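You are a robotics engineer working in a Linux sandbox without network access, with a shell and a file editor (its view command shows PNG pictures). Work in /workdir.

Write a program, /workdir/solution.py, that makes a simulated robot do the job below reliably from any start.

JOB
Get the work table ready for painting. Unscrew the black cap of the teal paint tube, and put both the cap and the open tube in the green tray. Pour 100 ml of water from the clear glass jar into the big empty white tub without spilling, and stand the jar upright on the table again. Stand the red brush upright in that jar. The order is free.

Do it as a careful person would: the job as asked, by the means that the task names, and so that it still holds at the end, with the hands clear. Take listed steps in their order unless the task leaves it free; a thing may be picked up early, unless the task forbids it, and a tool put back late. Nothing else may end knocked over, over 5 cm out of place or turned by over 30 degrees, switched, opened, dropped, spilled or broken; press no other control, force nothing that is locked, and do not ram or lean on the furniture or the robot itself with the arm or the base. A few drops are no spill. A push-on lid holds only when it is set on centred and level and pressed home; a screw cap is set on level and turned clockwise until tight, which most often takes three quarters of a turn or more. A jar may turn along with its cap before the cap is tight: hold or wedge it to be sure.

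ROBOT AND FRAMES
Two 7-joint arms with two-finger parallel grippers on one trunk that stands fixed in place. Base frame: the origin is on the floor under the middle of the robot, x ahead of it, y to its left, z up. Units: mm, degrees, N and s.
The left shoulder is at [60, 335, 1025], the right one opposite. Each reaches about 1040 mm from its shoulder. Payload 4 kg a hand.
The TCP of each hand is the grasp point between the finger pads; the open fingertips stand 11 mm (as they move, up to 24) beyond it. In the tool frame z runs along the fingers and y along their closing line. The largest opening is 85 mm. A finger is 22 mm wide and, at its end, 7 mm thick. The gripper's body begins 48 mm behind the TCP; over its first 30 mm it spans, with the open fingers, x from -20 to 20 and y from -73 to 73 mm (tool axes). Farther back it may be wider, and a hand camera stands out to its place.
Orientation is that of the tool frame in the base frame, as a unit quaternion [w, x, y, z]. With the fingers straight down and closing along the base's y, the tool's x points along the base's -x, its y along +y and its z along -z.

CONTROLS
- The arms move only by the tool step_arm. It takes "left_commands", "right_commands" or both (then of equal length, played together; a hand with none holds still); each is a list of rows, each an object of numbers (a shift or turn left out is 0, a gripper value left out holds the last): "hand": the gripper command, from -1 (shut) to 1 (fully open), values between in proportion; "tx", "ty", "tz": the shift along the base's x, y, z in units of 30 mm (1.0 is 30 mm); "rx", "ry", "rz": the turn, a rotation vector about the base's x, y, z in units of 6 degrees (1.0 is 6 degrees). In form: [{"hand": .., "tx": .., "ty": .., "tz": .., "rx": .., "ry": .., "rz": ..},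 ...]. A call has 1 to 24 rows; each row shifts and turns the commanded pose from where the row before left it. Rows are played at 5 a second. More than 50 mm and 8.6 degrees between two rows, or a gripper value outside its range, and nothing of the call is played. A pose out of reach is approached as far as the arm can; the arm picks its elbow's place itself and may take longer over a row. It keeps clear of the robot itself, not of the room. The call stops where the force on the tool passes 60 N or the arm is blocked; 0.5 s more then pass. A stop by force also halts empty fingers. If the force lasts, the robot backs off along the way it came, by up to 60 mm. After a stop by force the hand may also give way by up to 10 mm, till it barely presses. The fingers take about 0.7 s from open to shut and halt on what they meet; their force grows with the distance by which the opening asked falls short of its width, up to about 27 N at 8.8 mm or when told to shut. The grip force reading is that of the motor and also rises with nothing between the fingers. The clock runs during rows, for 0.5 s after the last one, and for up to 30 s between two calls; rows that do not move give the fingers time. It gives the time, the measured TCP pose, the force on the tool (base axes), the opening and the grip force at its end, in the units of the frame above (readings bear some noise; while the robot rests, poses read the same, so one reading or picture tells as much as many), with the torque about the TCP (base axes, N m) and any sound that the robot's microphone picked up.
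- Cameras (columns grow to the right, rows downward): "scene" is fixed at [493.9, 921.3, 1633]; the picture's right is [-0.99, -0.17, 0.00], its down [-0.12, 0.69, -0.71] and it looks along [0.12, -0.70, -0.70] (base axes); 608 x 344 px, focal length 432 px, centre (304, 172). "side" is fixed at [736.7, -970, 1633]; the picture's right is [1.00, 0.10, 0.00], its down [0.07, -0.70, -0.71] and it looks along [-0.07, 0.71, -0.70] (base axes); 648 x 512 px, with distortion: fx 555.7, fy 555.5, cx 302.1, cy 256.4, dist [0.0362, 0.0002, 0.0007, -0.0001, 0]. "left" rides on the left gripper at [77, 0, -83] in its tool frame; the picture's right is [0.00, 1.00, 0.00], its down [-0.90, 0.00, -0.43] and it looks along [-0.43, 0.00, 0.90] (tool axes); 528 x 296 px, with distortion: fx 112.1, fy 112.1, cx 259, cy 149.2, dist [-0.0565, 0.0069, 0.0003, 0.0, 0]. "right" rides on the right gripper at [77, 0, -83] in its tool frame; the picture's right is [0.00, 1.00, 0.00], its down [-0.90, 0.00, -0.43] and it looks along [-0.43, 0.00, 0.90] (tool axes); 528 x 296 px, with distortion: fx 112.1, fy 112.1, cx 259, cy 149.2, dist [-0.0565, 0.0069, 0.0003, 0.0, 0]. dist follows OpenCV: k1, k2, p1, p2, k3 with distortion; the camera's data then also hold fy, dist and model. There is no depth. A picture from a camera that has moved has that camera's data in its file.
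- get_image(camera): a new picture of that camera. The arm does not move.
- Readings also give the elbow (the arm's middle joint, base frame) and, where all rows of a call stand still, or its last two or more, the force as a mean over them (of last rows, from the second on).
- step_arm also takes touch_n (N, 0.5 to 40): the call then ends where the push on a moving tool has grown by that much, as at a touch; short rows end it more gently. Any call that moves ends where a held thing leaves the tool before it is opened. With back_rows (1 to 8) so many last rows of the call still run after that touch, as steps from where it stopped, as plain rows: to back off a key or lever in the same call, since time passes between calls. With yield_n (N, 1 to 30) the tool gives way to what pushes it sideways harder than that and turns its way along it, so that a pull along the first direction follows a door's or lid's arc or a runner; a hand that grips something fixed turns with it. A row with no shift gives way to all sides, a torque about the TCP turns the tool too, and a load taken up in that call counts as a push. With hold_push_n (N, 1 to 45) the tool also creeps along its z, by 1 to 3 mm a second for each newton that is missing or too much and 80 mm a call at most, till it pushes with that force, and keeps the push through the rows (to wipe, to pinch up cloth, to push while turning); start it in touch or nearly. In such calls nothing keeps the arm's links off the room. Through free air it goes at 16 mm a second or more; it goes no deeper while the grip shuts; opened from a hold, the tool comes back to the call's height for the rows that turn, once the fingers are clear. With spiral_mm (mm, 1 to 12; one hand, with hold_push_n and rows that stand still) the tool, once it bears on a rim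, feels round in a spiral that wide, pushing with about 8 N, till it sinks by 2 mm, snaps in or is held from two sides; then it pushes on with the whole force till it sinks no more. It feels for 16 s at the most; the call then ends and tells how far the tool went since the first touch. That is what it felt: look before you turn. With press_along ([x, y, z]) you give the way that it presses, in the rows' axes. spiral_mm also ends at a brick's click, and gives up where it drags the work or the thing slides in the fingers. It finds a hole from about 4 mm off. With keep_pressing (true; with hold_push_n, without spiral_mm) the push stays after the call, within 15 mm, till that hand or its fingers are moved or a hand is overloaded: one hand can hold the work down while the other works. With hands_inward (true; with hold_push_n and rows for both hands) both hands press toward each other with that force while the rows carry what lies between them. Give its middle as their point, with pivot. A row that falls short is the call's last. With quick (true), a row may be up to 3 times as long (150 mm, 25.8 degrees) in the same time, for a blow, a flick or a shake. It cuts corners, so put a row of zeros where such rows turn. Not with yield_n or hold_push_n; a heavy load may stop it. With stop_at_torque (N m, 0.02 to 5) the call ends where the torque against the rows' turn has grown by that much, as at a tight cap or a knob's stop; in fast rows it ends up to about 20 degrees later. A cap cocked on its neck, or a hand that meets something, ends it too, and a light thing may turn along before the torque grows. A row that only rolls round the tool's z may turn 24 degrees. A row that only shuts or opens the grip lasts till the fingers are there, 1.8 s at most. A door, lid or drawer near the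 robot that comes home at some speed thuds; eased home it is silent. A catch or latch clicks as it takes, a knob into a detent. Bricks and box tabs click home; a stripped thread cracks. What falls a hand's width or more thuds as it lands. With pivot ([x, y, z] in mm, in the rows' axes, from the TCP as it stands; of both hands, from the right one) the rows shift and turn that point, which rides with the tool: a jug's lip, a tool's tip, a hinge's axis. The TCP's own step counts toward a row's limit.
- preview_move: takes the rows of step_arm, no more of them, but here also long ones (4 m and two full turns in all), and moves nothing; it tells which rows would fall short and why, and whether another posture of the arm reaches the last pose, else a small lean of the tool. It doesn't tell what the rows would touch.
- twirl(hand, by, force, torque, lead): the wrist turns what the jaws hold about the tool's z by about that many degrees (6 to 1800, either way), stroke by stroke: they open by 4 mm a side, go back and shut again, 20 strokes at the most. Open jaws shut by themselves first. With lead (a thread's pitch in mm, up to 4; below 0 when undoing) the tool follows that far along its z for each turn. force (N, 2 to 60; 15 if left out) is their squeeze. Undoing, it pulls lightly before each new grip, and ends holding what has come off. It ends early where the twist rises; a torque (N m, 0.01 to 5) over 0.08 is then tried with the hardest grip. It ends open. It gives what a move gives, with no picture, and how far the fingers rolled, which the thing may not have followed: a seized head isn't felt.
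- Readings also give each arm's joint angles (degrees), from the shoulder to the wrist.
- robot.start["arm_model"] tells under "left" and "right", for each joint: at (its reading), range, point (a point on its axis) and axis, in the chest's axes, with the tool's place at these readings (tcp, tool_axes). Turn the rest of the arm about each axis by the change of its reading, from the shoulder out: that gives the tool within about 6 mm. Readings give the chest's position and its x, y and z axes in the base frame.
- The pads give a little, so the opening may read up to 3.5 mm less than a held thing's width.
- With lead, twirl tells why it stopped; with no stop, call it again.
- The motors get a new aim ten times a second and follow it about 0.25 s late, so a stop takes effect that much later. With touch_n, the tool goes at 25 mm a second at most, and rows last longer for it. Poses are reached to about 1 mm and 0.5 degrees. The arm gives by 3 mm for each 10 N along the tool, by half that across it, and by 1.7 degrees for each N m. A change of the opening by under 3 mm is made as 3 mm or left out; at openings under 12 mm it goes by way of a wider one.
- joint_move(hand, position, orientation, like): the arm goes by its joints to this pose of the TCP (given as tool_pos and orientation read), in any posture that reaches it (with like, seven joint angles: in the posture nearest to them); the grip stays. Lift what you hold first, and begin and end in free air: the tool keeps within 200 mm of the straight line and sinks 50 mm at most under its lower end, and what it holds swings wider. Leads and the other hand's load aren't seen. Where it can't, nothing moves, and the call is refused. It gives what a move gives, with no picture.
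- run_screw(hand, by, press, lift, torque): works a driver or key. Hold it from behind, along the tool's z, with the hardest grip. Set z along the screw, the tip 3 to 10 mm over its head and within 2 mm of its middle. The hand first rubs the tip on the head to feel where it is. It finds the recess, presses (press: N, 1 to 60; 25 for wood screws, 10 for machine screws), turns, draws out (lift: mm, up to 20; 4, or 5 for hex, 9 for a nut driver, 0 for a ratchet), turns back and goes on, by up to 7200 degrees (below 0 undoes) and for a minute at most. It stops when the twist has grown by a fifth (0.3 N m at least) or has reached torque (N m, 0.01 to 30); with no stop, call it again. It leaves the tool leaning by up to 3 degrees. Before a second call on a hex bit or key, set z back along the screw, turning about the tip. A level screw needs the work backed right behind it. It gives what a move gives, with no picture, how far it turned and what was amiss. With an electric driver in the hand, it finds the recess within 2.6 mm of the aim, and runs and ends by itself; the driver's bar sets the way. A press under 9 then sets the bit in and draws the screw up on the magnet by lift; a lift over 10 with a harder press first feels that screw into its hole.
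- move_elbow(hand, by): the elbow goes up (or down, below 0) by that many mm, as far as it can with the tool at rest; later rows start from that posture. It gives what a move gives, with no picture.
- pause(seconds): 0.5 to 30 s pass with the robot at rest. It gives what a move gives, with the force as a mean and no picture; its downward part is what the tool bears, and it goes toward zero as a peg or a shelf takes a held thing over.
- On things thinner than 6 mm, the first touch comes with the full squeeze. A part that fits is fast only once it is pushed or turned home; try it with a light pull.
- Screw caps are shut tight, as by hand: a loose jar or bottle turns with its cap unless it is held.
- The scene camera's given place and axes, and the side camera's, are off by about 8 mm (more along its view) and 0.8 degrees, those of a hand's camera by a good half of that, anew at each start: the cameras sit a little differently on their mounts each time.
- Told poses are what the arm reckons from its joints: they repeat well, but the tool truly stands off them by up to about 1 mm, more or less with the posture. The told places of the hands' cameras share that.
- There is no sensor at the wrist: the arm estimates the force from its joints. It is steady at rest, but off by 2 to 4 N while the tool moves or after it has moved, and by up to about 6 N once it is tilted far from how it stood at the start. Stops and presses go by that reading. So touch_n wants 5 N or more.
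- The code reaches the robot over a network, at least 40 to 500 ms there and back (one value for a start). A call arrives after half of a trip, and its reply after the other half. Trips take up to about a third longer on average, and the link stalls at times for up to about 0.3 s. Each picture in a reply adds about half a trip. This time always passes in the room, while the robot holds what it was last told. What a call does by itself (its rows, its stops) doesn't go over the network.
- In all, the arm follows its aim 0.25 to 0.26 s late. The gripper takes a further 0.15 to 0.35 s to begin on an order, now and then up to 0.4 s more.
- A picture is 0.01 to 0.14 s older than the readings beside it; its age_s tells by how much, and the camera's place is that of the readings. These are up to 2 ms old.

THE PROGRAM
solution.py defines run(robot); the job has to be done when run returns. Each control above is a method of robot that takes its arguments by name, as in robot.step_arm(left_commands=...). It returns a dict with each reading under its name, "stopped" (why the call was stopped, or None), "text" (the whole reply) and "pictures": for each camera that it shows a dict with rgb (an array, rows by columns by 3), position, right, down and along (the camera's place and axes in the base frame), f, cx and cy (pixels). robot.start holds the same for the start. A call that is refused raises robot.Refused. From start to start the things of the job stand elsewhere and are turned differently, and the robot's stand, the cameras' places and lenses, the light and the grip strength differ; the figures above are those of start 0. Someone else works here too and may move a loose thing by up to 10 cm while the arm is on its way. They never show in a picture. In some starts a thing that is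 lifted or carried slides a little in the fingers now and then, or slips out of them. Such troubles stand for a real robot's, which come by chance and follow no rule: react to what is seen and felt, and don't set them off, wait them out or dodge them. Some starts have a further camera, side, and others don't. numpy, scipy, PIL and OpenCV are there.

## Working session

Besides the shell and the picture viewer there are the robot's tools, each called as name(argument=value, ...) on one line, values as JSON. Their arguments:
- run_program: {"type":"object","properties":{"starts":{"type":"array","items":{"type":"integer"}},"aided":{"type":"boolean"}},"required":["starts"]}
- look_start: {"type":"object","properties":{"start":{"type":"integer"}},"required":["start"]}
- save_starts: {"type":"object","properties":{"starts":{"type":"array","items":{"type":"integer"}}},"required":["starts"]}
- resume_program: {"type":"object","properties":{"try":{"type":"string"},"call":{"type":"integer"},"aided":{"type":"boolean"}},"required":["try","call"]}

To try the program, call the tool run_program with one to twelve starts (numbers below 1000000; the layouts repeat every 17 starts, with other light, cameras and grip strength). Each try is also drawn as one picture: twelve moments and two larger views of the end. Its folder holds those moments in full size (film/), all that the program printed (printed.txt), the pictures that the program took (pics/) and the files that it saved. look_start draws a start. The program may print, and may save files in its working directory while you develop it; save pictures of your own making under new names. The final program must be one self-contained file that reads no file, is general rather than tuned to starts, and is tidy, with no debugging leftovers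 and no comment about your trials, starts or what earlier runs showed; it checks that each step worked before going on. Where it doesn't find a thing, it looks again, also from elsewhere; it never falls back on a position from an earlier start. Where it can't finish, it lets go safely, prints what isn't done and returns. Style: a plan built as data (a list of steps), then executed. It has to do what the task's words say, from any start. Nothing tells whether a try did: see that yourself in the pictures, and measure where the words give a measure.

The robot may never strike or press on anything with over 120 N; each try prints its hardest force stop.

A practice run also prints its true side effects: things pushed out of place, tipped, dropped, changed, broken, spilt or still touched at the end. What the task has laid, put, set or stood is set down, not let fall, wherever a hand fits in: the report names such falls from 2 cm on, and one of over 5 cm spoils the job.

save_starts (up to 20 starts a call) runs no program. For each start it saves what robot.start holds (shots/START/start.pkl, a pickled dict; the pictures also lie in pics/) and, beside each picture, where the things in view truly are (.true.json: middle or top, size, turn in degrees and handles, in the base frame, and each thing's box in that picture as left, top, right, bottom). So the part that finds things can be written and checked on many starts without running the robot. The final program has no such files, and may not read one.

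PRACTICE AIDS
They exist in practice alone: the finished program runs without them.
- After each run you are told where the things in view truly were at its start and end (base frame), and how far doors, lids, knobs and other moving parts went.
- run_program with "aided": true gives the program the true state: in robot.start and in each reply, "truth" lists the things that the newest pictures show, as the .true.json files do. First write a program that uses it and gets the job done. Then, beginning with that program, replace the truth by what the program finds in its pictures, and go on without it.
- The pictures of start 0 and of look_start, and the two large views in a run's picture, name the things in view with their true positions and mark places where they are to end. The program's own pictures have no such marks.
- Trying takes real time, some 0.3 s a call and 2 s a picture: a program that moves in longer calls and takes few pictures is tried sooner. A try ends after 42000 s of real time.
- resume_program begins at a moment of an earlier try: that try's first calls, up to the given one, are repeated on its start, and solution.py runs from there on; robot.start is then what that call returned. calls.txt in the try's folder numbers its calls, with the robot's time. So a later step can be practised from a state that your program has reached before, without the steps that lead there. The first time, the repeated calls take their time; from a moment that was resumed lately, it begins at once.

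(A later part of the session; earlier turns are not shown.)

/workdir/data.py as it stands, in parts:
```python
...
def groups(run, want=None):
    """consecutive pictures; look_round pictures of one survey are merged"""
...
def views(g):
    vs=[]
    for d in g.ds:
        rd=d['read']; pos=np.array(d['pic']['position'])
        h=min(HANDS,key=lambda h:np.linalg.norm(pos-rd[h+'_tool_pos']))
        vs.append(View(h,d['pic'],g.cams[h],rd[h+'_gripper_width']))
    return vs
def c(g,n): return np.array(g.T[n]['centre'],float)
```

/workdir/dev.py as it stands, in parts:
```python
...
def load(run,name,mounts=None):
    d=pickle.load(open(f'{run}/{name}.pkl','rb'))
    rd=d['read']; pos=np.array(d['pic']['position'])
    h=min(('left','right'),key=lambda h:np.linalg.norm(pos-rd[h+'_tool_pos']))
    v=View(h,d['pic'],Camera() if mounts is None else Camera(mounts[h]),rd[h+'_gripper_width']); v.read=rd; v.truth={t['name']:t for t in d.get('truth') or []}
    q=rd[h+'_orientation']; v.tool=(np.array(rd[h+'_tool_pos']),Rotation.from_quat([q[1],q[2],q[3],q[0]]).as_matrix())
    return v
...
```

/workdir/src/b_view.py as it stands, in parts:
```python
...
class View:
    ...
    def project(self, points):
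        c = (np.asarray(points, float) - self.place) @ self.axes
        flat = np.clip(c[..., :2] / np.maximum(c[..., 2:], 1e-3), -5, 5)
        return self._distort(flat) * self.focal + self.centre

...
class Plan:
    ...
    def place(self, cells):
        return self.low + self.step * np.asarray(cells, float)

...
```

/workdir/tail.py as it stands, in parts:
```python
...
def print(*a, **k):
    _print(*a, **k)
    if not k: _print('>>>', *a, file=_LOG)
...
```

run_program(starts=[114,115,116,117,118,119,120,121,122,123,124,125], aided=true)

```text
start 114: the program ran to its end; ended at 242 s after 135 calls; force stops 0; side effects: none; picture: runs/016_start114/film.png
truly, at the start (base frame, mm): paint tube middle [537.0, -127.0, 754.0], turned 90.0 degrees; letter tray middle [651.0, -392.0, 757.0], turned 19.0 degrees; rinsing jar middle [482.0, 45.0, 790.0], turned 32.0 degrees; mixing tub middle [481.0, 307.0, 819.0], turned 115.0 degrees; work table top [750.0, 0.0, 740.0], turned 0.0 degrees; flat brush middle [821.0, 70.0, 855.0], turned 110.0 degrees
truly, at the end (base frame, mm): paint tube middle [660.0, -416.0, 758.0], turned 73.0 degrees; letter tray middle [651.0, -392.0, 757.0], turned 19.0 degrees; rinsing jar middle [518.0, 44.0, 790.0], turned 30.0 degrees; mixing tub middle [478.0, 312.0, 819.0], turned 116.0 degrees; work table top [750.0, 0.0, 740.0], turned 0.0 degrees; flat brush middle [504.0, 69.0, 836.0], turned 44.0 degrees; yellow paint pot lid middle [665.0, -80.0, 789.0], turned -90.0 degrees; gesso pot lid middle [660.0, 108.0, 789.0], turned -90.0 degrees; yellow paint pot middle [665.0, -80.0, 766.0], turned -90.0 degrees; varnish pot lid middle [695.0, 210.0, 789.0], turned -90.0 degrees; gesso pot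 middle [660.0, 108.0, 766.0], turned -90.0 degrees; green paint pot lid middle [700.0, 12.0, 789.0], turned -90.0 degrees; varnish pot middle [695.0, 210.0, 766.0], turned -90.0 degrees; green paint pot middle [700.0, 12.0, 766.0], turned -90.0 degrees; tube cap middle [537.0, -369.0, 756.0], turned -2.0 degrees; small spray bottle trigger middle [830.0, 274.0, 920.0], turned to -0.0 degrees (shut 0.0, open 20.0)
truly, parts that move: small spray bottle trigger turns from 0 (shut) to 20 (open) degrees: -0 at the start, -0 to -0 on the way, -0 at the end
EXP shift tube [-89. -12.   0.]
EXP shift tub [-38. -25.   0.]
The tube has moved.
EXP drop 0 cap
Setback in 'put the cap in the tray': the cap is not in the left hand.
The cap is out of the left hand.
The jar has given 2 ml.
The brush leans in the jar by 9 degrees.
EXP slump towards -138
EXP lean 35
The job is done.

start 115: the program ran to its end; ended at 330 s after 175 calls; force stops 0; side effects: none; picture: runs/016_start115/film.png
truly, at the start (base frame, mm): paint tube middle [587.0, -127.0, 754.0], turned 90.0 degrees; letter tray middle [565.0, -391.0, 757.0], turned 13.0 degrees; rinsing jar middle [443.0, -92.0, 790.0], turned 115.0 degrees; mixing tub middle [505.0, 253.0, 819.0], turned 87.0 degrees; work table top [800.0, 0.0, 740.0], turned 0.0 degrees; flat brush middle [871.0, 70.0, 855.0], turned 110.0 degrees; gesso pot lid middle [710.0, 108.0, 789.0], turned -90.0 degrees; gesso pot middle [710.0, 108.0, 766.0], turned -90.0 degrees; varnish pot lid middle [745.0, 210.0, 789.0], turned -90.0 degrees; tube cap middle [640.0, -73.0, 760.0], turned 90.0 degrees
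truly, at the end (base frame, mm): paint tube middle [574.0, -405.0, 758.0], turned 82.0 degrees; letter tray middle [571.0, -377.0, 757.0], turned 17.0 degrees; rinsing jar middle [481.0, -91.0, 790.0], turned 114.0 degrees; mixing tub middle [505.0, 253.0, 819.0], turned 87.0 degrees; work table top [800.0, 0.0, 740.0], turned 0.0 degrees; flat brush middle [462.0, -71.0, 835.0], turned 42.0 degrees; tube cap middle [645.0, -203.0, 752.0], turned -163.0 degrees; yellow paint pot lid middle [715.0, -80.0, 789.0], turned -90.0 degrees; gesso pot lid middle [710.0, 108.0, 789.0], turned -90.0 degrees; green paint pot lid middle [750.0, 12.0, 789.0], turned -90.0 degrees; yellow paint pot middle [715.0, -80.0, 766.0], turned -90.0 degrees; gesso pot middle [710.0, 108.0, 766.0], turned -90.0 degrees; green paint pot middle [750.0, 12.0, 766.0], turned -90.0 degrees; varnish pot lid middle [745.0, 210.0, 789.0], turned -90.0 degrees; brush pot middle [845.0, 60.0, 792.0], turned 0.0 degrees; varnish pot middle [745.0, 210.0, 766.0], turned -90.0 degrees
truly, parts that move: small spray bottle trigger turns from 0 (shut) to 20 (open) degrees: -0 at the start, -0 to -0 on the way, -0 at the end
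EXP shift jar [-16.  89.   0.]
EXP shift tube [  6. -45.   0.]
The tube has moved.
EXP drop 2 cap
Setback in 'put the cap in the tray': the cap is not in the left hand.
The cap is out of the left hand.
Setback in 'put the cap in the tray': the right hand met something on its way to the cap.
Setback in 'put the cap in the tray': the cap is not to be seen where it was.
Setback in 'put the cap in the tray': the cap is not to be seen where it was.
The jar has given 2 ml.
The brush leans in the jar by 9 degrees.
EXP slump towards -142
EXP lean 33
Not done: put the cap in the tray.

start 116: the program ran to its end; ended at 265 s after 131 calls; force stops 0; side effects: none; picture: runs/016_start116/film.png
truly, at the start (base frame, mm): paint tube middle [587.0, -77.0, 754.0], turned 90.0 degrees; letter tray middle [734.0, -356.0, 757.0], turned -90.0 degrees; rinsing jar middle [447.0, 158.0, 790.0], turned 37.0 degrees; mixing tub middle [502.0, 377.0, 819.0], turned 155.0 degrees; work table top [800.0, 50.0, 740.0], turned 0.0 degrees; flat brush middle [871.0, 120.0, 855.0], turned 110.0 degrees; tube cap middle [640.0, -23.0, 760.0], turned 90.0 degrees
truly, at the end (base frame, mm): paint tube middle [732.0, -390.0, 758.0], turned -91.0 degrees; letter tray middle [735.0, -357.0, 757.0], turned -90.0 degrees; rinsing jar middle [484.0, 157.0, 790.0], turned 36.0 degrees; mixing tub middle [502.0, 377.0, 819.0], turned 155.0 degrees; work table top [800.0, 50.0, 740.0], turned 0.0 degrees; flat brush middle [472.0, 182.0, 835.0], turned 31.0 degrees; yellow paint pot lid middle [715.0, -30.0, 789.0], turned -90.0 degrees; yellow paint pot middle [715.0, -30.0, 766.0], turned -90.0 degrees; gesso pot lid middle [710.0, 158.0, 789.0], turned -90.0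 degrees; varnish pot lid middle [745.0, 260.0, 789.0], turned -90.0 degrees; tube cap middle [672.0, -263.0, 756.0], turned -129.0 degrees; green paint pot lid middle [750.0, 62.0, 789.0], turned -90.0 degrees; gesso pot middle [710.0, 158.0, 766.0], turned -90.0 degrees; varnish pot middle [745.0, 260.0, 766.0], turned -90.0 degrees; green paint pot middle [750.0, 62.0, 766.0], turned -90.0 degrees; sponge middle [735.0, 370.0, 756.0]
truly, parts that move: small spray bottle trigger turns from 0 (shut) to 20 (open) degrees: -0 at the start, -0 to -0 on the way, -0 at the end; softbox switch turns from -9 (shut) to 9 (open) degrees: 9 at the start, 9 to 9 on the way, 9 at the end
EXP shift tray [-90.  -3.   0.]
EXP shift jar [-45.   5.   0.]
EXP drop 3 tube
Setback in 'put the open tube in the tray': the tube is not in the right hand.
The tube is out of the right hand.
The jar has given -1 ml.
The brush leans in the jar by 10 degrees.
EXP slump towards 129
EXP lean 34
The job is done.

start 117: the program ran to its end; ended at 285 s after 165 calls; force stops 0; side effects: none; picture: runs/016_start117/film.png
truly, at the start (base frame, mm): paint tube middle [587.0, -127.0, 754.0], turned 90.0 degrees; letter tray middle [763.0, -375.0, 757.0], turned -87.0 degrees; rinsing jar middle [491.0, 35.0, 790.0], turned 14.0 degrees; mixing tub middle [505.0, 364.0, 819.0], turned -9.0 degrees; work table top [800.0, 0.0, 740.0], turned 0.0 degrees; flat brush middle [871.0, 70.0, 855.0], turned 110.0 degrees; tube cap middle [640.0, -73.0, 760.0], turned 90.0 degrees; yellow paint pot lid middle [715.0, -80.0, 789.0], turned -90.0 degrees
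truly, at the end (base frame, mm): paint tube middle [761.0, -406.0, 758.0], turned 88.0 degrees; letter tray middle [763.0, -375.0, 757.0], turned -87.0 degrees; rinsing jar middle [528.0, 32.0, 790.0], turned 13.0 degrees; mixing tub middle [505.0, 364.0, 819.0], turned -9.0 degrees; work table top [800.0, 0.0, 740.0], turned 0.0 degrees; flat brush middle [513.0, 61.0, 852.0], turned 29.0 degrees; yellow paint pot lid middle [715.0, -80.0, 789.0], turned -90.0 degrees; gesso pot lid middle [710.0, 108.0, 789.0], turned -90.0 degrees; yellow paint pot middle [715.0, -80.0, 766.0], turned -90.0 degrees; varnish pot lid middle [745.0, 210.0, 789.0], turned -90.0 degrees; tube cap middle [688.0, -342.0, 756.0], turned -84.0 degrees; gesso pot middle [710.0, 108.0, 766.0], turned -90.0 degrees; green paint pot lid middle [750.0, 12.0, 789.0], turned -90.0 degrees; varnish pot middle [745.0, 210.0, 766.0], turned -90.0 degrees; green paint pot middle [750.0, 12.0, 766.0], turned -90.0 degrees; small spray bottle trigger middle [880.0, 274.0, 920.0], turned to -0.0 degrees (shut 0.0, open 20.0)
truly, parts that move: small spray bottle trigger turns from 0 (shut) to 20 (open) degrees: -0 at the start, -0 to -0 on the way, -0 at the end
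EXP shift tube [-31.  85.   0.]
EXP shift jar [36. 27.  0.]
Setback in 'unscrew the cap': the tube is not to be seen where it was.
EXP drop 2 cap
Setback in 'put the cap in the tray': the cap is not in the left hand.
The cap is out of the left hand.
The jar has given 1 ml.
The brush leans in the jar by 13 degrees.
EXP slump towards 124
EXP lean 34
The brush leans in the jar by 6 degrees.
The job is done.

start 118: the program ran to its end; ended at 345 s after 169 calls; force stops 0; side effects: none; picture: runs/016_start118/film.png
truly, at the start (base frame, mm): paint tube middle [587.0, -77.0, 754.0], turned 90.0 degrees; letter tray middle [679.0, -382.0, 757.0], turned -91.0 degrees; rinsing jar middle [552.0, 233.0, 790.0], turned 118.0 degrees; mixing tub middle [496.0, 474.0, 819.0], turned -39.0 degrees; work table top [800.0, 50.0, 740.0], turned 0.0 degrees; flat brush middle [871.0, 120.0, 855.0], turned 110.0 degrees
truly, at the end (base frame, mm): paint tube middle [681.0, -419.0, 758.0], turned 92.0 degrees; letter tray middle [679.0, -382.0, 757.0], turned -91.0 degrees; rinsing jar middle [589.0, 233.0, 790.0], turned 116.0 degrees; mixing tub middle [496.0, 474.0, 819.0], turned -39.0 degrees; work table top [800.0, 50.0, 740.0], turned 0.0 degrees; flat brush middle [576.0, 257.0, 835.0], turned 35.0 degrees; yellow paint pot lid middle [715.0, -30.0, 789.0], turned -90.0 degrees; yellow paint pot middle [715.0, -30.0, 766.0], turned -90.0 degrees; tube cap middle [689.0, -200.0, 752.0], turned 179.0 degrees; green paint pot lid middle [750.0, 62.0, 789.0], turned -90.0 degrees; green paint pot middle [750.0, 62.0, 766.0], turned -90.0 degrees; gesso pot lid middle [710.0, 158.0, 789.0], turned -90.0 degrees; gesso pot middle [710.0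, 158.0, 766.0], turned -90.0 degrees; varnish pot lid middle [745.0, 260.0, 789.0], turned -90.0 degrees; sponge middle [735.0, 370.0, 756.0]; brush pot middle [845.0, 110.0, 792.0], turned 0.0 degrees
truly, parts that move: small spray bottle trigger turns from 0 (shut) to 20 (open) degrees: -0 at the start, -0 to -0 on the way, -0 at the end; softbox switch turns from -9 (shut) to 9 (open) degrees: 9 at the start, 9 to 9 on the way, 9 at the end
EXP shift tub [-72. -55.   0.]
EXP shift tray [-33. -31.   0.]
The tray has moved.
EXP drop 2 cap
Setback in 'put the cap in the tray': the cap is not in the left hand.
The cap is out of the left hand.
Setback in 'put the cap in the tray': the cap is not to be seen where it was.
Setback in 'put the cap in the tray': the cap is not to be seen where it was.
Setback in 'put the cap in the tray': the cap is not to be seen where it was.
The jar has given 3 ml.
The brush leans in the jar by 8 degrees.
EXP slump towards 136
EXP lean 36
Not done: put the cap in the tray.

start 119: the program ran to its end; ended at 317 s after 165 calls; force stops 0; side effects: none; picture: runs/016_start119/film.png
truly, at the start (base frame, mm): paint tube middle [637.0, -127.0, 754.0], turned 90.0 degrees; letter tray middle [830.0, -310.0, 757.0], turned 90.0 degrees; rinsing jar middle [639.0, 29.0, 790.0], turned 139.0 degrees; mixing tub middle [586.0, 449.0, 819.0], turned -42.0 degrees; work table top [850.0, 0.0, 740.0], turned 0.0 degrees; flat brush middle [921.0, 70.0, 855.0], turned 110.0 degrees
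truly, at the end (base frame, mm): paint tube middle [828.0, -326.0, 758.0], turned 75.0 degrees; letter tray middle [830.0, -310.0, 757.0], turned 90.0 degrees; rinsing jar middle [639.0, 29.0, 790.0], turned 142.0 degrees; mixing tub middle [586.0, 449.0, 819.0], turned -42.0 degrees; work table top [850.0, 0.0, 740.0], turned 0.0 degrees; flat brush middle [622.0, 57.0, 852.0], turned 34.0 degrees; yellow paint pot lid middle [765.0, -80.0, 789.0], turned -90.0 degrees; tube cap middle [759.0, -254.0, 756.0], turned -41.0 degrees; yellow paint pot middle [765.0, -80.0, 766.0], turned -90.0 degrees; green paint pot lid middle [800.0, 12.0, 789.0], turned -90.0 degrees; green paint pot middle [800.0, 12.0, 766.0], turned -90.0 degrees; gesso pot lid middle [760.0, 108.0, 789.0], turned -90.0 degrees; gesso pot middle [760.0, 108.0, 766.0], turned -90.0 degrees; varnish pot lid middle [795.0, 210.0, 789.0], turned -90.0 degrees; varnish pot middle [795.0, 210.0, 766.0], turned -90.0 degrees; sponge middle [785.0, 320.0, 756.0]
truly, parts that move: small spray bottle trigger turns from 0 (shut) to 20 (open) degrees: -0 at the start, -0 to -0 on the way, -0 at the end
EXP shift tube [ 56. -70.   0.]
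EXP shift tub [-17. -42.   0.]
Setback in 'unscrew the cap': the tube is not to be seen where it was.
EXP drop 2 cap
Setback in 'put the cap in the tray': the cap is not in the left hand.
The cap is out of the left hand.
The jar has given -4 ml.
The brush leans in the jar by 7 degrees.
EXP slump towards 138
EXP lean 34
The brush leans in the jar by 6 degrees.
The job is done.

start 120: the program ran to its end; ended at 313 s after 160 calls; force stops 0; side effects: tube teal/cap is still touched; picture: runs/016_start120/film.png
truly, at the start (base frame, mm): paint tube middle [587.0, -127.0, 754.0], turned 90.0 degrees; letter tray middle [780.0, -310.0, 757.0], turned 90.0 degrees; rinsing jar middle [586.0, 105.0, 790.0], turned 121.0 degrees; mixing tub middle [549.0, 371.0, 819.0], turned -61.0 degrees; work table top [800.0, 0.0, 740.0], turned 0.0 degrees; flat brush middle [871.0, 70.0, 855.0], turned 110.0 degrees; gesso pot lid middle [710.0, 108.0, 789.0], turned -90.0 degrees
truly, at the end (base frame, mm): paint tube middle [772.0, -338.0, 758.0], turned 87.0 degrees; letter tray middle [780.0, -310.0, 757.0], turned 90.0 degrees; rinsing jar middle [598.0, 106.0, 790.0], turned 121.0 degrees; mixing tub middle [549.0, 371.0, 819.0], turned -61.0 degrees; work table top [800.0, 0.0, 740.0], turned 0.0 degrees; flat brush middle [586.0, 130.0, 835.0], turned 25.0 degrees; yellow paint pot lid middle [715.0, -80.0, 789.0], turned -90.0 degrees; yellow paint pot middle [715.0, -80.0, 766.0], turned -90.0 degrees; green paint pot lid middle [750.0, 12.0, 789.0], turned -90.0 degrees; green paint pot middle [750.0, 12.0, 766.0], turned -90.0 degrees; gesso pot lid middle [710.0, 108.0, 789.0], turned -90.0 degrees; gesso pot middle [710.0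, 108.0, 766.0], turned -90.0 degrees; varnish pot lid middle [745.0, 210.0, 789.0], turned -90.0 degrees; brush pot middle [845.0, 60.0, 792.0], turned 0.0 degrees; varnish pot middle [745.0, 210.0, 766.0], turned -90.0 degrees; sponge middle [735.0, 320.0, 756.0]
truly, parts that move: small spray bottle trigger turns from 0 (shut) to 20 (open) degrees: -0 at the start, -0 to -0 on the way, -0 at the end
EXP shift tub [-25. -86.   0.]
EXP shift jar [-45.   3.   0.]
EXP drop 1 cap
Setback in 'put the cap in the tray': the cap is not in the left hand.
The cap is out of the left hand.
Setback in 'put the cap in the tray': no way to take the cap is in reach.
Setback in 'put the cap in the tray': no way to take the cap is in reach.
Setback in 'put the cap in the tray': no way to take the cap is in reach.
The jar has given 0 ml.
The brush leans in the jar by 6 degrees.
EXP slump towards 122
EXP lean 35
Not done: put the cap in the tray.

start 121: the program ran to its end; ended at 249 s after 147 calls; force stops 0; side effects: none; picture: runs/016_start121/film.png
truly, at the start (base frame, mm): paint tube middle [587.0, -127.0, 754.0], turned 90.0 degrees; letter tray middle [720.0, -381.0, 757.0], turned -174.0 degrees; rinsing jar middle [598.0, 27.0, 790.0], turned 143.0 degrees; mixing tub middle [509.0, 223.0, 819.0], turned 93.0 degrees; work table top [800.0, 0.0, 740.0], turned 0.0 degrees; flat brush middle [871.0, 70.0, 855.0], turned 110.0 degrees
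truly, at the end (base frame, mm): paint tube middle [733.0, -392.0, 758.0], turned 74.0 degrees; letter tray middle [720.0, -381.0, 757.0], turned -174.0 degrees; rinsing jar middle [638.0, 26.0, 790.0], turned 141.0 degrees; mixing tub middle [509.0, 223.0, 819.0], turned 93.0 degrees; work table top [800.0, 0.0, 740.0], turned 0.0 degrees; flat brush middle [651.0, -4.0, 851.0], turned 30.0 degrees; yellow paint pot lid middle [715.0, -80.0, 789.0], turned -90.0 degrees; yellow paint pot middle [715.0, -80.0, 766.0], turned -90.0 degrees; tube cap middle [620.0, -350.0, 756.0], turned -162.0 degrees; gesso pot lid middle [710.0, 108.0, 789.0], turned -90.0 degrees; gesso pot middle [710.0, 108.0, 766.0], turned -90.0 degrees; green paint pot lid middle [750.0, 12.0, 789.0], turned -90.0 degrees; green paint pot middle [750.0, 12.0, 766.0], turned -90.0 degrees; varnish pot lid middle [745.0, 210.0, 789.0], turned -90.0 degrees; varnish pot middle [745.0, 210.0, 766.0], turned -90.0 degrees; brush pot middle [845.0, 60.0, 792.0], turned 0.0 degrees
truly, parts that move: small spray bottle trigger turns from 0 (shut) to 20 (open) degrees: -0 at the start, -0 to -0 on the way, -0 at the end
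EXP shift brush [-70. -56.   0.]
EXP shift tub [38. 24.  0.]
EXP drop 2 cap
Setback in 'put the cap in the tray': the cap is not in the left hand.
The cap is out of the left hand.
The jar has given 0 ml.
The brush leans in the jar by 4 degrees.
EXP slump towards -46
EXP lean 34
The brush leans in the jar by 8 degrees.
The job is done.

start 122: the program ran to its end; ended at 244 s after 135 calls; force stops 0; side effects: none; picture: runs/016_start122/film.png
truly, at the start (base frame, mm): paint tube middle [537.0, -177.0, 754.0], turned 90.0 degrees; letter tray middle [602.0, -429.0, 757.0], turned 170.0 degrees; rinsing jar middle [394.0, -48.0, 790.0], turned -169.0 degrees; mixing tub middle [438.0, 331.0, 819.0], turned -100.0 degrees; work table top [750.0, -50.0, 740.0], turned 0.0 degrees; flat brush middle [821.0, 20.0, 855.0], turned 110.0 degrees; gesso pot lid middle [660.0, 58.0, 789.0], turned -90.0 degrees; varnish pot lid middle [695.0, 160.0, 789.0], turned -90.0 degrees; gesso pot middle [660.0, 58.0, 766.0], turned -90.0 degrees; green paint pot lid middle [700.0, -38.0, 789.0], turned -90.0 degrees; tube cap middle [590.0, -123.0, 760.0], turned 90.0 degrees; varnish pot middle [695.0, 160.0, 766.0], turned -90.0 degrees; yellow paint pot lid middle [665.0, -130.0, 789.0], turned -90.0 degrees; small spray bottle trigger middle [830.0, 224.0, 920.0], turned to -0.0 degrees (shut 0.0, open 20.0); green paint pot middle [700.0, -38.0, 766.0], turned -90.0 degrees
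truly, at the end (base frame, mm): paint tube middle [618.0, -429.0, 758.0], turned 73.0 degrees; letter tray middle [602.0, -429.0, 757.0], turned 170.0 degrees; rinsing jar middle [429.0, -47.0, 790.0], turned -169.0 degrees; mixing tub middle [438.0, 331.0, 819.0], turned -100.0 degrees; work table top [750.0, -50.0, 740.0], turned 0.0 degrees; flat brush middle [416.0, -23.0, 835.0], turned 36.0 degrees; yellow paint pot lid middle [665.0, -130.0, 789.0], turned -90.0 degrees; tube cap middle [510.0, -382.0, 756.0], turned 67.0 degrees; gesso pot lid middle [660.0, 58.0, 789.0], turned -90.0 degrees; yellow paint pot middle [665.0, -130.0, 766.0], turned -90.0 degrees; gesso pot middle [660.0, 58.0, 766.0], turned -90.0 degrees; green paint pot lid middle [700.0, -38.0, 789.0], turned -90.0 degrees; varnish pot lid middle [695.0, 160.0, 789.0], turned -90.0 degrees; green paint pot middle [700.0, -38.0, 766.0], turned -90.0 degrees; varnish pot middle [695.0, 160.0, 766.0], turned -90.0 degrees; brush pot middle [796.0, 10.0, 792.0], turned 0.0 degrees
truly, parts that move: small spray bottle trigger turns from 0 (shut) to 20 (open) degrees: -0 at the start, -0 to -0 on the way, -0 at the end
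EXP shift tray [-71.  55.   0.]
EXP shift jar [32. 32.  0.]
EXP drop 0 cap
The tray has moved.
Setback in 'put the cap in the tray': the cap is not in the left hand.
The cap is out of the left hand.
The jar has given -1 ml.
The brush leans in the jar by 7 degrees.
EXP slump towards 155
EXP lean 32
The job is done.

start 123: the program ran to its end; ended at 252 s after 135 calls; force stops 0; side effects: none; picture: runs/016_start123/film.png
truly, at the start (base frame, mm): paint tube middle [537.0, -77.0, 754.0], turned 90.0 degrees; letter tray middle [583.0, -356.0, 757.0], turned -154.0 degrees; rinsing jar middle [393.0, 131.0, 790.0], turned -57.0 degrees; mixing tub middle [457.0, 330.0, 819.0], turned -126.0 degrees; work table top [750.0, 50.0, 740.0], turned 0.0 degrees; flat brush middle [821.0, 120.0, 855.0], turned 110.0 degrees
truly, at the end (base frame, mm): paint tube middle [599.0, -404.0, 758.0], turned 74.0 degrees; letter tray middle [583.0, -356.0, 757.0], turned -154.0 degrees; rinsing jar middle [430.0, 131.0, 790.0], turned -58.0 degrees; mixing tub middle [457.0, 330.0, 819.0], turned -126.0 degrees; work table top [750.0, 50.0, 740.0], turned 0.0 degrees; flat brush middle [416.0, 156.0, 836.0], turned 25.0 degrees; yellow paint pot lid middle [665.0, -30.0, 789.0], turned -90.0 degrees; yellow paint pot middle [665.0, -30.0, 766.0], turned -90.0 degrees; green paint pot lid middle [700.0, 62.0, 789.0], turned -90.0 degrees; gesso pot lid middle [660.0, 158.0, 789.0], turned -90.0 degrees; tube cap middle [644.0, -271.0, 756.0], turned -91.0 degrees; green paint pot middle [700.0, 62.0, 766.0], turned -90.0 degrees; varnish pot lid middle [695.0, 260.0, 789.0], turned -90.0 degrees; gesso pot middle [660.0, 158.0, 766.0], turned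 -90.0 degrees; varnish pot middle [695.0, 260.0, 766.0], turned -90.0 degrees; sponge middle [685.0, 370.0, 756.0]
truly, parts that move: small spray bottle trigger turns from 0 (shut) to 20 (open) degrees: -0 at the start, -0 to -0 on the way, -0 at the end
EXP shift brush [58. 69.  0.]
EXP shift tray [-45.   7.   0.]
EXP drop 0 cap
The tray has moved.
Setback in 'put the cap in the tray': the cap is not in the left hand.
The cap is out of the left hand.
The jar has given 0 ml.
The brush leans in the jar by 13 degrees.
EXP slump towards 134
EXP lean 36
The job is done.

start 124: the program ran to its end; ended at 252 s after 149 calls; force stops 0; side effects: none; picture: runs/016_start124/film.png
truly, at the start (base frame, mm): paint tube middle [587.0, -127.0, 754.0], turned 90.0 degrees; letter tray middle [716.0, -448.0, 757.0], turned -169.0 degrees; rinsing jar middle [553.0, 78.0, 790.0], turned 23.0 degrees; mixing tub middle [520.0, 421.0, 819.0], turned 126.0 degrees; work table top [800.0, 0.0, 740.0], turned 0.0 degrees; flat brush middle [871.0, 70.0, 855.0], turned 110.0 degrees; gesso pot lid middle [710.0, 108.0, 789.0], turned -90.0 degrees; varnish pot lid middle [745.0, 210.0, 789.0], turned -90.0 degrees; gesso pot middle [710.0, 108.0, 766.0], turned -90.0 degrees
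truly, at the end (base frame, mm): paint tube middle [716.0, -472.0, 758.0], turned 76.0 degrees; letter tray middle [716.0, -448.0, 757.0], turned -169.0 degrees; rinsing jar middle [592.0, 78.0, 790.0], turned 22.0 degrees; mixing tub middle [520.0, 421.0, 819.0], turned 126.0 degrees; work table top [800.0, 0.0, 740.0], turned 0.0 degrees; flat brush middle [571.0, 102.0, 852.0], turned 48.0 degrees; yellow paint pot lid middle [715.0, -80.0, 789.0], turned -90.0 degrees; yellow paint pot middle [715.0, -80.0, 766.0], turned -90.0 degrees; green paint pot lid middle [750.0, 12.0, 789.0], turned -90.0 degrees; green paint pot middle [750.0, 12.0, 766.0], turned -90.0 degrees; gesso pot lid middle [710.0, 108.0, 789.0], turned -90.0 degrees; gesso pot middle [710.0, 108.0, 766.0], turned -90.0 degrees; tube cap middle [615.0, -429.0, 756.0], turned -141.0 degrees; brush pot middle [845.0, 60.0, 792.0], turned 0.0 degrees; varnish pot lid middle [745.0, 210.0, 789.0], turned -90.0 degrees; varnish pot middle [745.0, 210.0, 766.0], turned -90.0 degrees
truly, parts that move: small spray bottle trigger turns from 0 (shut) to 20 (open) degrees: -0 at the start, -0 to -0 on the way, -0 at the end; softbox switch turns from -9 (shut) to 9 (open) degrees: 9 at the start, 9 to 9 on the way, 9 at the end
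EXP shift tub [51. 74.  0.]
EXP shift tube [-33.  31.   0.]
The tube has moved.
EXP drop 2 cap
Setback in 'put the cap in the tray': the cap is not in the left hand.
The cap is out of the left hand.
The jar has given 1 ml.
The brush leans in the jar by 8 degrees.
EXP slump towards 149
EXP lean 34
The brush leans in the jar by 4 degrees.
The job is done.

start 125: the program ran to its end; ended at 410 s after 203 calls; force stops 0; side effects: none; picture: runs/016_start125/film.png
truly, at the start (base frame, mm): paint tube middle [587.0, -77.0, 754.0], turned 90.0 degrees; letter tray middle [780.0, -260.0, 757.0], turned 90.0 degrees; rinsing jar middle [571.0, 166.0, 790.0], turned -1.0 degrees; mixing tub middle [546.0, 357.0, 819.0], turned 173.0 degrees; work table top [800.0, 50.0, 740.0], turned 0.0 degrees; flat brush middle [871.0, 120.0, 855.0], turned 110.0 degrees
truly, at the end (base frame, mm): paint tube middle [771.0, -269.0, 758.0], turned 89.0 degrees; letter tray middle [772.0, -239.0, 757.0], turned 89.0 degrees; rinsing jar middle [597.0, 165.0, 790.0], turned -2.0 degrees; mixing tub middle [546.0, 357.0, 819.0], turned 173.0 degrees; work table top [800.0, 50.0, 740.0], turned 0.0 degrees; flat brush middle [569.0, 175.0, 839.0], turned 140.0 degrees; yellow paint pot lid middle [715.0, -30.0, 789.0], turned -90.0 degrees; tube cap middle [612.0, -219.0, 752.0], turned -93.0 degrees; yellow paint pot middle [715.0, -30.0, 766.0], turned -90.0 degrees; green paint pot lid middle [750.0, 62.0, 789.0], turned -90.0 degrees; green paint pot middle [750.0, 62.0, 766.0], turned -90.0 degrees; gesso pot lid middle [710.0, 158.0, 789.0], turned -90.0 degrees; gesso pot middle [710.0, 158.0, 766.0], turned -90.0 degrees; brush pot middle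 [845.0, 110.0, 792.0], turned 0.0 degrees; varnish pot lid middle [745.0, 260.0, 789.0], turned -90.0 degrees; varnish pot middle [745.0, 260.0, 766.0], turned -90.0 degrees
truly, parts that move: small spray bottle trigger turns from 0 (shut) to 20 (open) degrees: -0 at the start, -0 to -0 on the way, -0 at the end
EXP shift jar [39. 81.  0.]
EXP shift brush [-43.  14.   0.]
EXP drop 2 cap
Setback in 'put the cap in the tray': the cap is not in the left hand.
The cap is out of the left hand.
The cap has moved.
The cap has moved.
The cap has moved.
The cap has moved.
Setback in 'put the cap in the tray': the cap does not stay in one place.
The cap has moved.
The cap has moved.
The cap has moved.
The cap has moved.
Setback in 'put the cap in the tray': the cap does not stay in one place.
The cap has moved.
The cap has moved.
The cap has moved.
Setback in 'put the cap in the tray': the right hand met something on its way to the cap.
The jar has given -0 ml.
The brush leans in the jar by 7 degrees.
EXP slump towards -135
EXP lean 33
The brush leans in the jar by 34 degrees.
Not done: put the cap in the tray.
```

```bash
cd /workdir; grep -n -E "tub\[|STOP|>>>" runs/016_start114/log.txt | cut -c1-210 | sed -n 1,30p
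```

```text
4:4 img left look<look<look_round tube[ 537 -127  754]/85 tray[ 651 -392  757]/0 jar[482  45 790]/0 tub[481 307 819]/0 brush[821  70 855]/8 cap[590 -73 760]/85
20:>>> EXP shift tube [-89. -12.   0.]
21:>>> EXP shift tub [-38. -25.   0.]
25:>>> The tube has moved.
44:31 t70.8 twirl unscrew_cap l[556 -20 952] w36.8 g30 F[2 1 0] q[  13   43    7   98  -83   66 -155] STOP it has come off its thread and is still held ['fingers rolled: -380.0', 'strokes: 3']
47:>>> EXP drop 0 cap
54:39 t87.1 rows13 feel<set_down<put_in_tray r[ 694 -399  772] w36.0 g29 F[-1 -2  0] q[ -9  51   8  87 -44  31  75] STOP stopped in row 13 (right hand): the force on the tool changed by as much as was asked; th
61:>>> Setback in 'put the cap in the tray': the cap is not in the left hand.
63:>>> The cap is out of the left hand.
103:71 img left look<look<put_in_tray tub[478 312 819]/0 cap[ 539 -370  903]/171
107:74 t150.7 rows12 feel<set_down<put_in_tray r[ 537 -369  773] w36.0 g30 F[-3 -1  2] q[  2  43  11 100 -12  38  11] STOP stopped in row 10 (right hand): the force on the tool changed by as much as was asked; 
138:98 t190.9 rows13 feel<set_down<stand_jar r[517  38 784] w78.4 g30 F[-5 -1 -4] q[  8  65  -6 114  62 -64   2] STOP stopped in row 8 (right hand): the force on the tool changed by as much as was asked; the co
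145:>>> The jar has given 2 ml.
164:118 t222.0 rows13 feel<set_down<lower_brush l[547  22 902] w8.0 g29 F[0 2 0] q[-27  56 -61 111  -6   5  69] STOP stopped in row 9 (left hand): the force on the tool changed by as much as was asked; the comm
172:>>> The brush leans in the jar by 9 degrees.
177:>>> EXP slump towards -138
186:>>> EXP lean 35
187:>>> The job is done.
```

```bash
cd /workdir && for s in 115 118 120 125; do echo "== $s"; sed -n '/EXP drop/,/make_way<pour/p' runs/016_start$s/log.txt | grep -E "cap\[|find_cap|>>>|STOP|grasp<pick|close_in<pick" | sed -E 's/ q\[[^]]*\]//; s/look<look<//; s/ (tray|tub|jar|tube|brush)\[[^]]*\]\/[A-Za-z0-9]*//g' | cut -c1-130 | head -26; done
```

```text
== 115
>>> EXP drop 2 cap
>>> Setback in 'put the cap in the tray': the cap is not in the left hand.
>>> The cap is out of the left hand.
56 img left look_round cap[ 653 -222  752]/180
     find_cap None 0.09s
     find_cap [ 654.6 -226.7  752.2] h0.0 r90.0 q0.70  1.20s
65 t140.8 rows7 move<close_in<pick_up r[ 654 -227  886] w62.3 g0 F[2 0 2]  
     find_cap [ 653.4 -222.   752.2] h0.0 r90.0 q0.50  0.02s
67 t142.6 rows3 move<close_in<pick_up r[ 654 -222  815] w62.3 g0 F[1 0 3]  
     find_cap [ 652.1 -220.3  752.2] h0.0 r90.0 q0.48  0.01s
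69 t148.5 rows24 feel<grasp<pick_up r[ 655 -223  793] w62.6 g2 F[-2 -1  7]  
70 t152.5 rows22 feel<grasp<pick_up r[ 657 -220  784] w64.0 g0 F[2 2 5] STOP stopped in row 17 (right hand): the force on the tool
>>> Setback in 'put the cap in the tray': the right hand met something on its way to the cap.
79 img left look_round cap[ 645 -203  752]/180
     find_cap None 0.08s
     find_cap [ 647.5 -207.6  752.2] h0.0 r90.0 q0.68  0.93s
88 t188.8 rows7 move<close_in<pick_up r[ 648 -208  885] w61.9 g0 F[2 1 1]  
     find_cap [ 638.5 -215.   752.2] h0.0 r90.0 q0.53  0.01s
90 t190.5 rows3 move<close_in<pick_up r[ 638 -215  816] w61.9 g0 F[2 2 1]  
     find_cap None 0.01s
>>> Setback in 'put the cap in the tray': the cap is not to be seen where it was.
     find_cap [ 646.8 -208.1  752.2] h0.0 r90.0 q0.67  0.07s
     find_cap [ 622.4 -366.   765.5] h83.2 r0.0 q0.96  1.02s
109 t226.3 rows12 move<close_in<pick_up r[ 621 -388  892] w61.9 g0 F[0 1 1]  
     find_cap None 0.00s
>>> Setback in 'put the cap in the tray': the cap is not to be seen where it was.
== 118
>>> EXP drop 2 cap
>>> Setback in 'put the cap in the tray': the cap is not in the left hand.
>>> The cap is out of the left hand.
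56 img left look_round cap[ 689 -200  752]/180
     find_cap None 0.08s
     find_cap [ 720.2 -375.7  765.5] h92.0 r0.0 q0.89  1.01s
65 t148.4 rows13 move<close_in<pick_up r[ 721 -376  892] w62.1 g0 F[-1  0  0]  
     find_cap None 0.00s
>>> Setback in 'put the cap in the tray': the cap is not to be seen where it was.
     find_cap None 0.00s
     find_cap [ 719.9 -375.3  765.5] h93.2 r0.0 q0.90  0.92s
84 t189.9 rows13 move<close_in<pick_up r[ 721 -376  893] w62.1 g0 F[-1  1  2]  
     find_cap None 0.00s
>>> Setback in 'put the cap in the tray': the cap is not to be seen where it was.
     find_cap None 0.00s
     find_cap [ 720.3 -375.6  765.5] h93.4 r0.0 q0.90  0.87s
103 t230.1 rows13 move<close_in<pick_up r[ 720 -376  892] w62.1 g0 F[-1  0  1]  
     find_cap None 0.00s
>>> Setback in 'put the cap in the tray': the cap is not to be seen where it was.
== 120
>>> EXP drop 1 cap
38 t95.8 rows12 feel<set_down<put_in_tray r[ 802 -310  772] w35.6 g40 F[ 2  0 -2] STOP stopped in row 11 (right hand): the force o
>>> Setback in 'put the cap in the tray': the cap is not in the left hand.
>>> The cap is out of the left hand.
     find_cap None 0.08s
     find_cap [ 910.  -616.6  758.5] h-4.5 r0.0 q0.51  0.75s
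>>> Setback in 'put the cap in the tray': no way to take the cap is in reach.
     find_cap [ 907.7 -615.2  758.5] h1.1 r0.0 q0.51  0.08s
     find_cap [ 907.9 -615.1  758.5] h1.1 r0.0 q0.51  0.64s
>>> Setback in 'put the cap in the tray': no way to take the cap is in reach.
     find_cap [ 909.4 -615.5  758.5] h-8.2 r0.0 q0.51  0.08s
     find_cap [ 907.3 -614.8  758.5] h0.0 r0.0 q0.51  0.75s
>>> Setback in 'put the cap in the tray': no way to take the cap is in reach.
== 125
>>> EXP drop 2 cap
>>> Setback in 'put the cap in the tray': the cap is not in the left hand.
>>> The cap is out of the left hand.
54 img left look_round cap[ 612 -219  752]/180
     find_cap None 0.08s
     find_cap [ 612.9 -218.9  752.2] h0.0 r90.0 q0.72  0.93s
63 t143.7 rows6 move<close_in<pick_up r[ 613 -219  884] w62.4 g0 F[0 0 2]  
     find_cap [ 626.6 -221.1  758.5] h103.0 r0.0 q0.71  0.02s
>>> The cap has moved.
65 t148.2 rows16 move<close_in<pick_up r[ 614 -168  877] w62.4 g0 F[1 0 0]  
     find_cap [ 613.4 -216.2  758.5] h27.5 r0.0 q0.90  0.01s
>>> The cap has moved.
67 t152.4 rows15 move<close_in<pick_up r[ 612 -216  884] w62.4 g0 F[0 0 0]  
     find_cap [ 626.5 -220.2  758.5] h108.4 r0.0 q0.72  0.01s
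>>> The cap has moved.
69 t157.1 rows17 move<close_in<pick_up r[ 633 -241  886] w62.4 g0 F[2 1 0]  
     find_cap [ 614.4 -221.   758.5] h8.7 r0.0 q0.78  0.01s
>>> The cap has moved.
>>> Setback in 'put the cap in the tray': the cap does not stay in one place.
     find_cap [ 612.8 -219.3  752.2] h0.0 r90.0 q0.71  0.08s
     find_cap [ 612.9 -219.2  752.2] h0.0 r90.0 q0.71  0.84s
88 t196.8 rows6 move<close_in<pick_up r[ 612 -219  885] w62.4 g0 F[1 0 1]  
     find_cap [ 626.6 -221.7  758.5] h101.8 r0.0 q0.70  0.01s
>>> The cap has moved.
90 t201.3 rows16 move<close_in<pick_up r[ 622 -200  885] w62.4 g0 F[0 0 2]  
     find_cap [ 615.1 -217.8  758.5] h66.3 r0.0 q0.81  0.01s
```

```bash
cd /workdir && cat > e38.py <<'EOF'
from data import *
ims=[]
for s,ns in ((115,(66,68,91)),(118,(56,)),(125,(64,66,68))):
    for g in groups('/workdir/runs/016_start%d'%s):
        if g.ns[0] in ns or (s==118 and g.who=='look_round' and 50<g.ns[0]<60):
            vs=[v for v in views(g) if v.hand=='right']
            for v in vs[-2:]:
                j=c(g,'cap'); k=3 if s!=118 else 6; im=cv2.resize(v.rgb.astype(np.uint8),None,fx=k,fy=k,interpolation=cv2.INTER_CUBIC)
                x,y=((v.project(j)+0.5)*k).astype(int); im=cv2.copyMakeBorder(im,300,300,300,300,cv2.BORDER_CONSTANT)
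                ims.append(im[y+150:y+450,x+150:x+450]); print(g.tag,j,v.place.round())
ims=ims[:8]
cv2.imwrite('v/e38.png',np.vstack([np.hstack(ims[:4]),np.hstack(ims[4:8])])[...,::-1])
EOF
python3 e38.py; grep -n -E "tub\[|joint_move|lift_clear|regroup" runs/016_start114/log.txt | sed -n 1,30p | cut -c1-200; python3 - <<'EOF'
import pickle,glob
for f in sorted(glob.glob('/workdir/runs/016_start114/p0[4-7]*.pkl')):
    d=pickle.load(open(f,'rb')); print(f[-7:-4],[t['centre'] for t in d['truth'] or [] if t['name']=='mixing tub'],end='; ')
EOF
```

```text
016/115:66 [ 653. -222.  752.] [ 728. -225.  970.]
016/115:68 [ 653. -222.  752.] [ 728. -220.  899.]
016/115:91 [ 645. -203.  752.] [ 709. -194.  899.]
016/118:56 [ 689. -200.  752.] [ 646. -156. 1124.]
016/118:56 [ 689. -200.  752.] [ 520. -183. 1100.]
016/125:64 [ 612. -219.  752.] [ 687. -196.  972.]
016/125:66 [ 612. -219.  752.] [589. -65. 924.]
016/125:68 [ 612. -219.  752.] [ 680. -178.  972.]
1:1 t2.0 joint_move swing<survey l[ 580  191 1060] w85.3 g0 F[0 1 0] q[ 15  32   0  60   0  88 125]  
2:2 t5.4 joint_move swing<survey r[ 580 -190 1060] w85.3 g0 F[ 0 -1  2] q[ 14  32  -1  60   0  88 125]  
4:4 img left look<look<look_round tube[ 537 -127  754]/85 tray[ 651 -392  757]/0 jar[482  45 790]/0 tub[481 307 819]/0 brush[821  70 855]/8 cap[590 -73 760]/85
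62:45 t97.1 pause take_note_of_losses<regroup   
65:47 t99.5 rows1 grip<open_fingers<lift_clear l[ 563 -333  915] w58.8 g0 F[1 0 0] q[ 45  63 -30  38  32  54 -12]  
66:48 t101.5 rows7 lift_clear<regroup l[ 545 -308 1029] w58.8 g0 F[0 0 0] q[ 45  55 -30  34  29  65 -10]  
67:49 t102.8 rows1 grip<open_fingers<lift_clear r[ 480 -520 1050] w79.9 g0 F[-2 -3  2] q[-20  11  22  99 -30  61  74]  
68:50 t104.4 rows5 lift_clear<regroup r[ 456 -529 1104] w79.9 g0 F[-1 -1  1] q[-22   8  24  93 -27  70  72]  
69:51 t107.7 joint_move swing<regroup l[ 560  340 1060] w58.8 g0 F[ 2  0 -1] q[ 6 15  9 88 -2 62 -2]  
70:52 t112.2 joint_move swing<regroup r[ 560 -340 1060] w79.9 g0 F[-1 -1  1] q[ 8 16 11 88 -3 62 -2]  
71:53 t113.2 rows2 move<look_round<regroup l[ 560  341 1059] w58.8 g0 F[-1  0 -1] q[ 6 16  9 87 -2 62 -3] r[ 560 -340 1060] w79.9 g0 F[-1  0  2] q[ 8 16 11 88 -3 62 -1]  
74:56 t115.9 rows9 move<look_round<regroup l[ 619  190 1030] w58.8 g0 F[0 1 0] q[  0  28 -10  76 -11  63  51] r[ 620 -190 1030] w79.9 g0 F[-3 -1 -2] q[  1  28  -8  76 -12  62  52]  
77:59 t118.1 rows7 move<look_round<regroup l[ 470  190 1010] w58.8 g0 F[0 0 1] q[ 31   9  12 106   0  50 -10] r[ 470 -190 1011] w79.9 g0 F[-1  0  0] q[ 29   9  10 106   1  50  -9]  
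103:71 img left look<look<put_in_tray tub[478 312 819]/0 cap[ 539 -370  903]/171
114:80 t159.8 joint_move swing<pour l[ 380  620 1120] w58.8 g0 F[1 0 1] q[-54  29  19  69 -40 110 127]  
116:82 t168.8 joint_move swing<take_jar<pour r[ 451  -56 1006] w58.4 g0 F[-4  0 -2] q[ -2  26  -1 130  84 -65 -25]  
042 [[481.0, 307.0, 819.0]]; 054 [[481.0, 307.0, 819.0]]; 055 [[481.0, 307.0, 819.0]]; 057 [[481.0, 307.0, 819.0]]; 058 [[481.0, 307.0, 819.0]]; 060 [[481.0, 307.0, 819.0]]; 061 [[481.0, 307.0, 819.0]]; 064 [[481.0, 307.0, 819.0]]; 066 [[481.0, 307.0, 819.0]]; 071 [[478.0, 312.0, 819.0]]; 072 [[478.0, 312.0, 819.0]]; 077 [[478.0, 312.0, 819.0]]; 078 [[478.0, 312.0, 819.0]]; 
```

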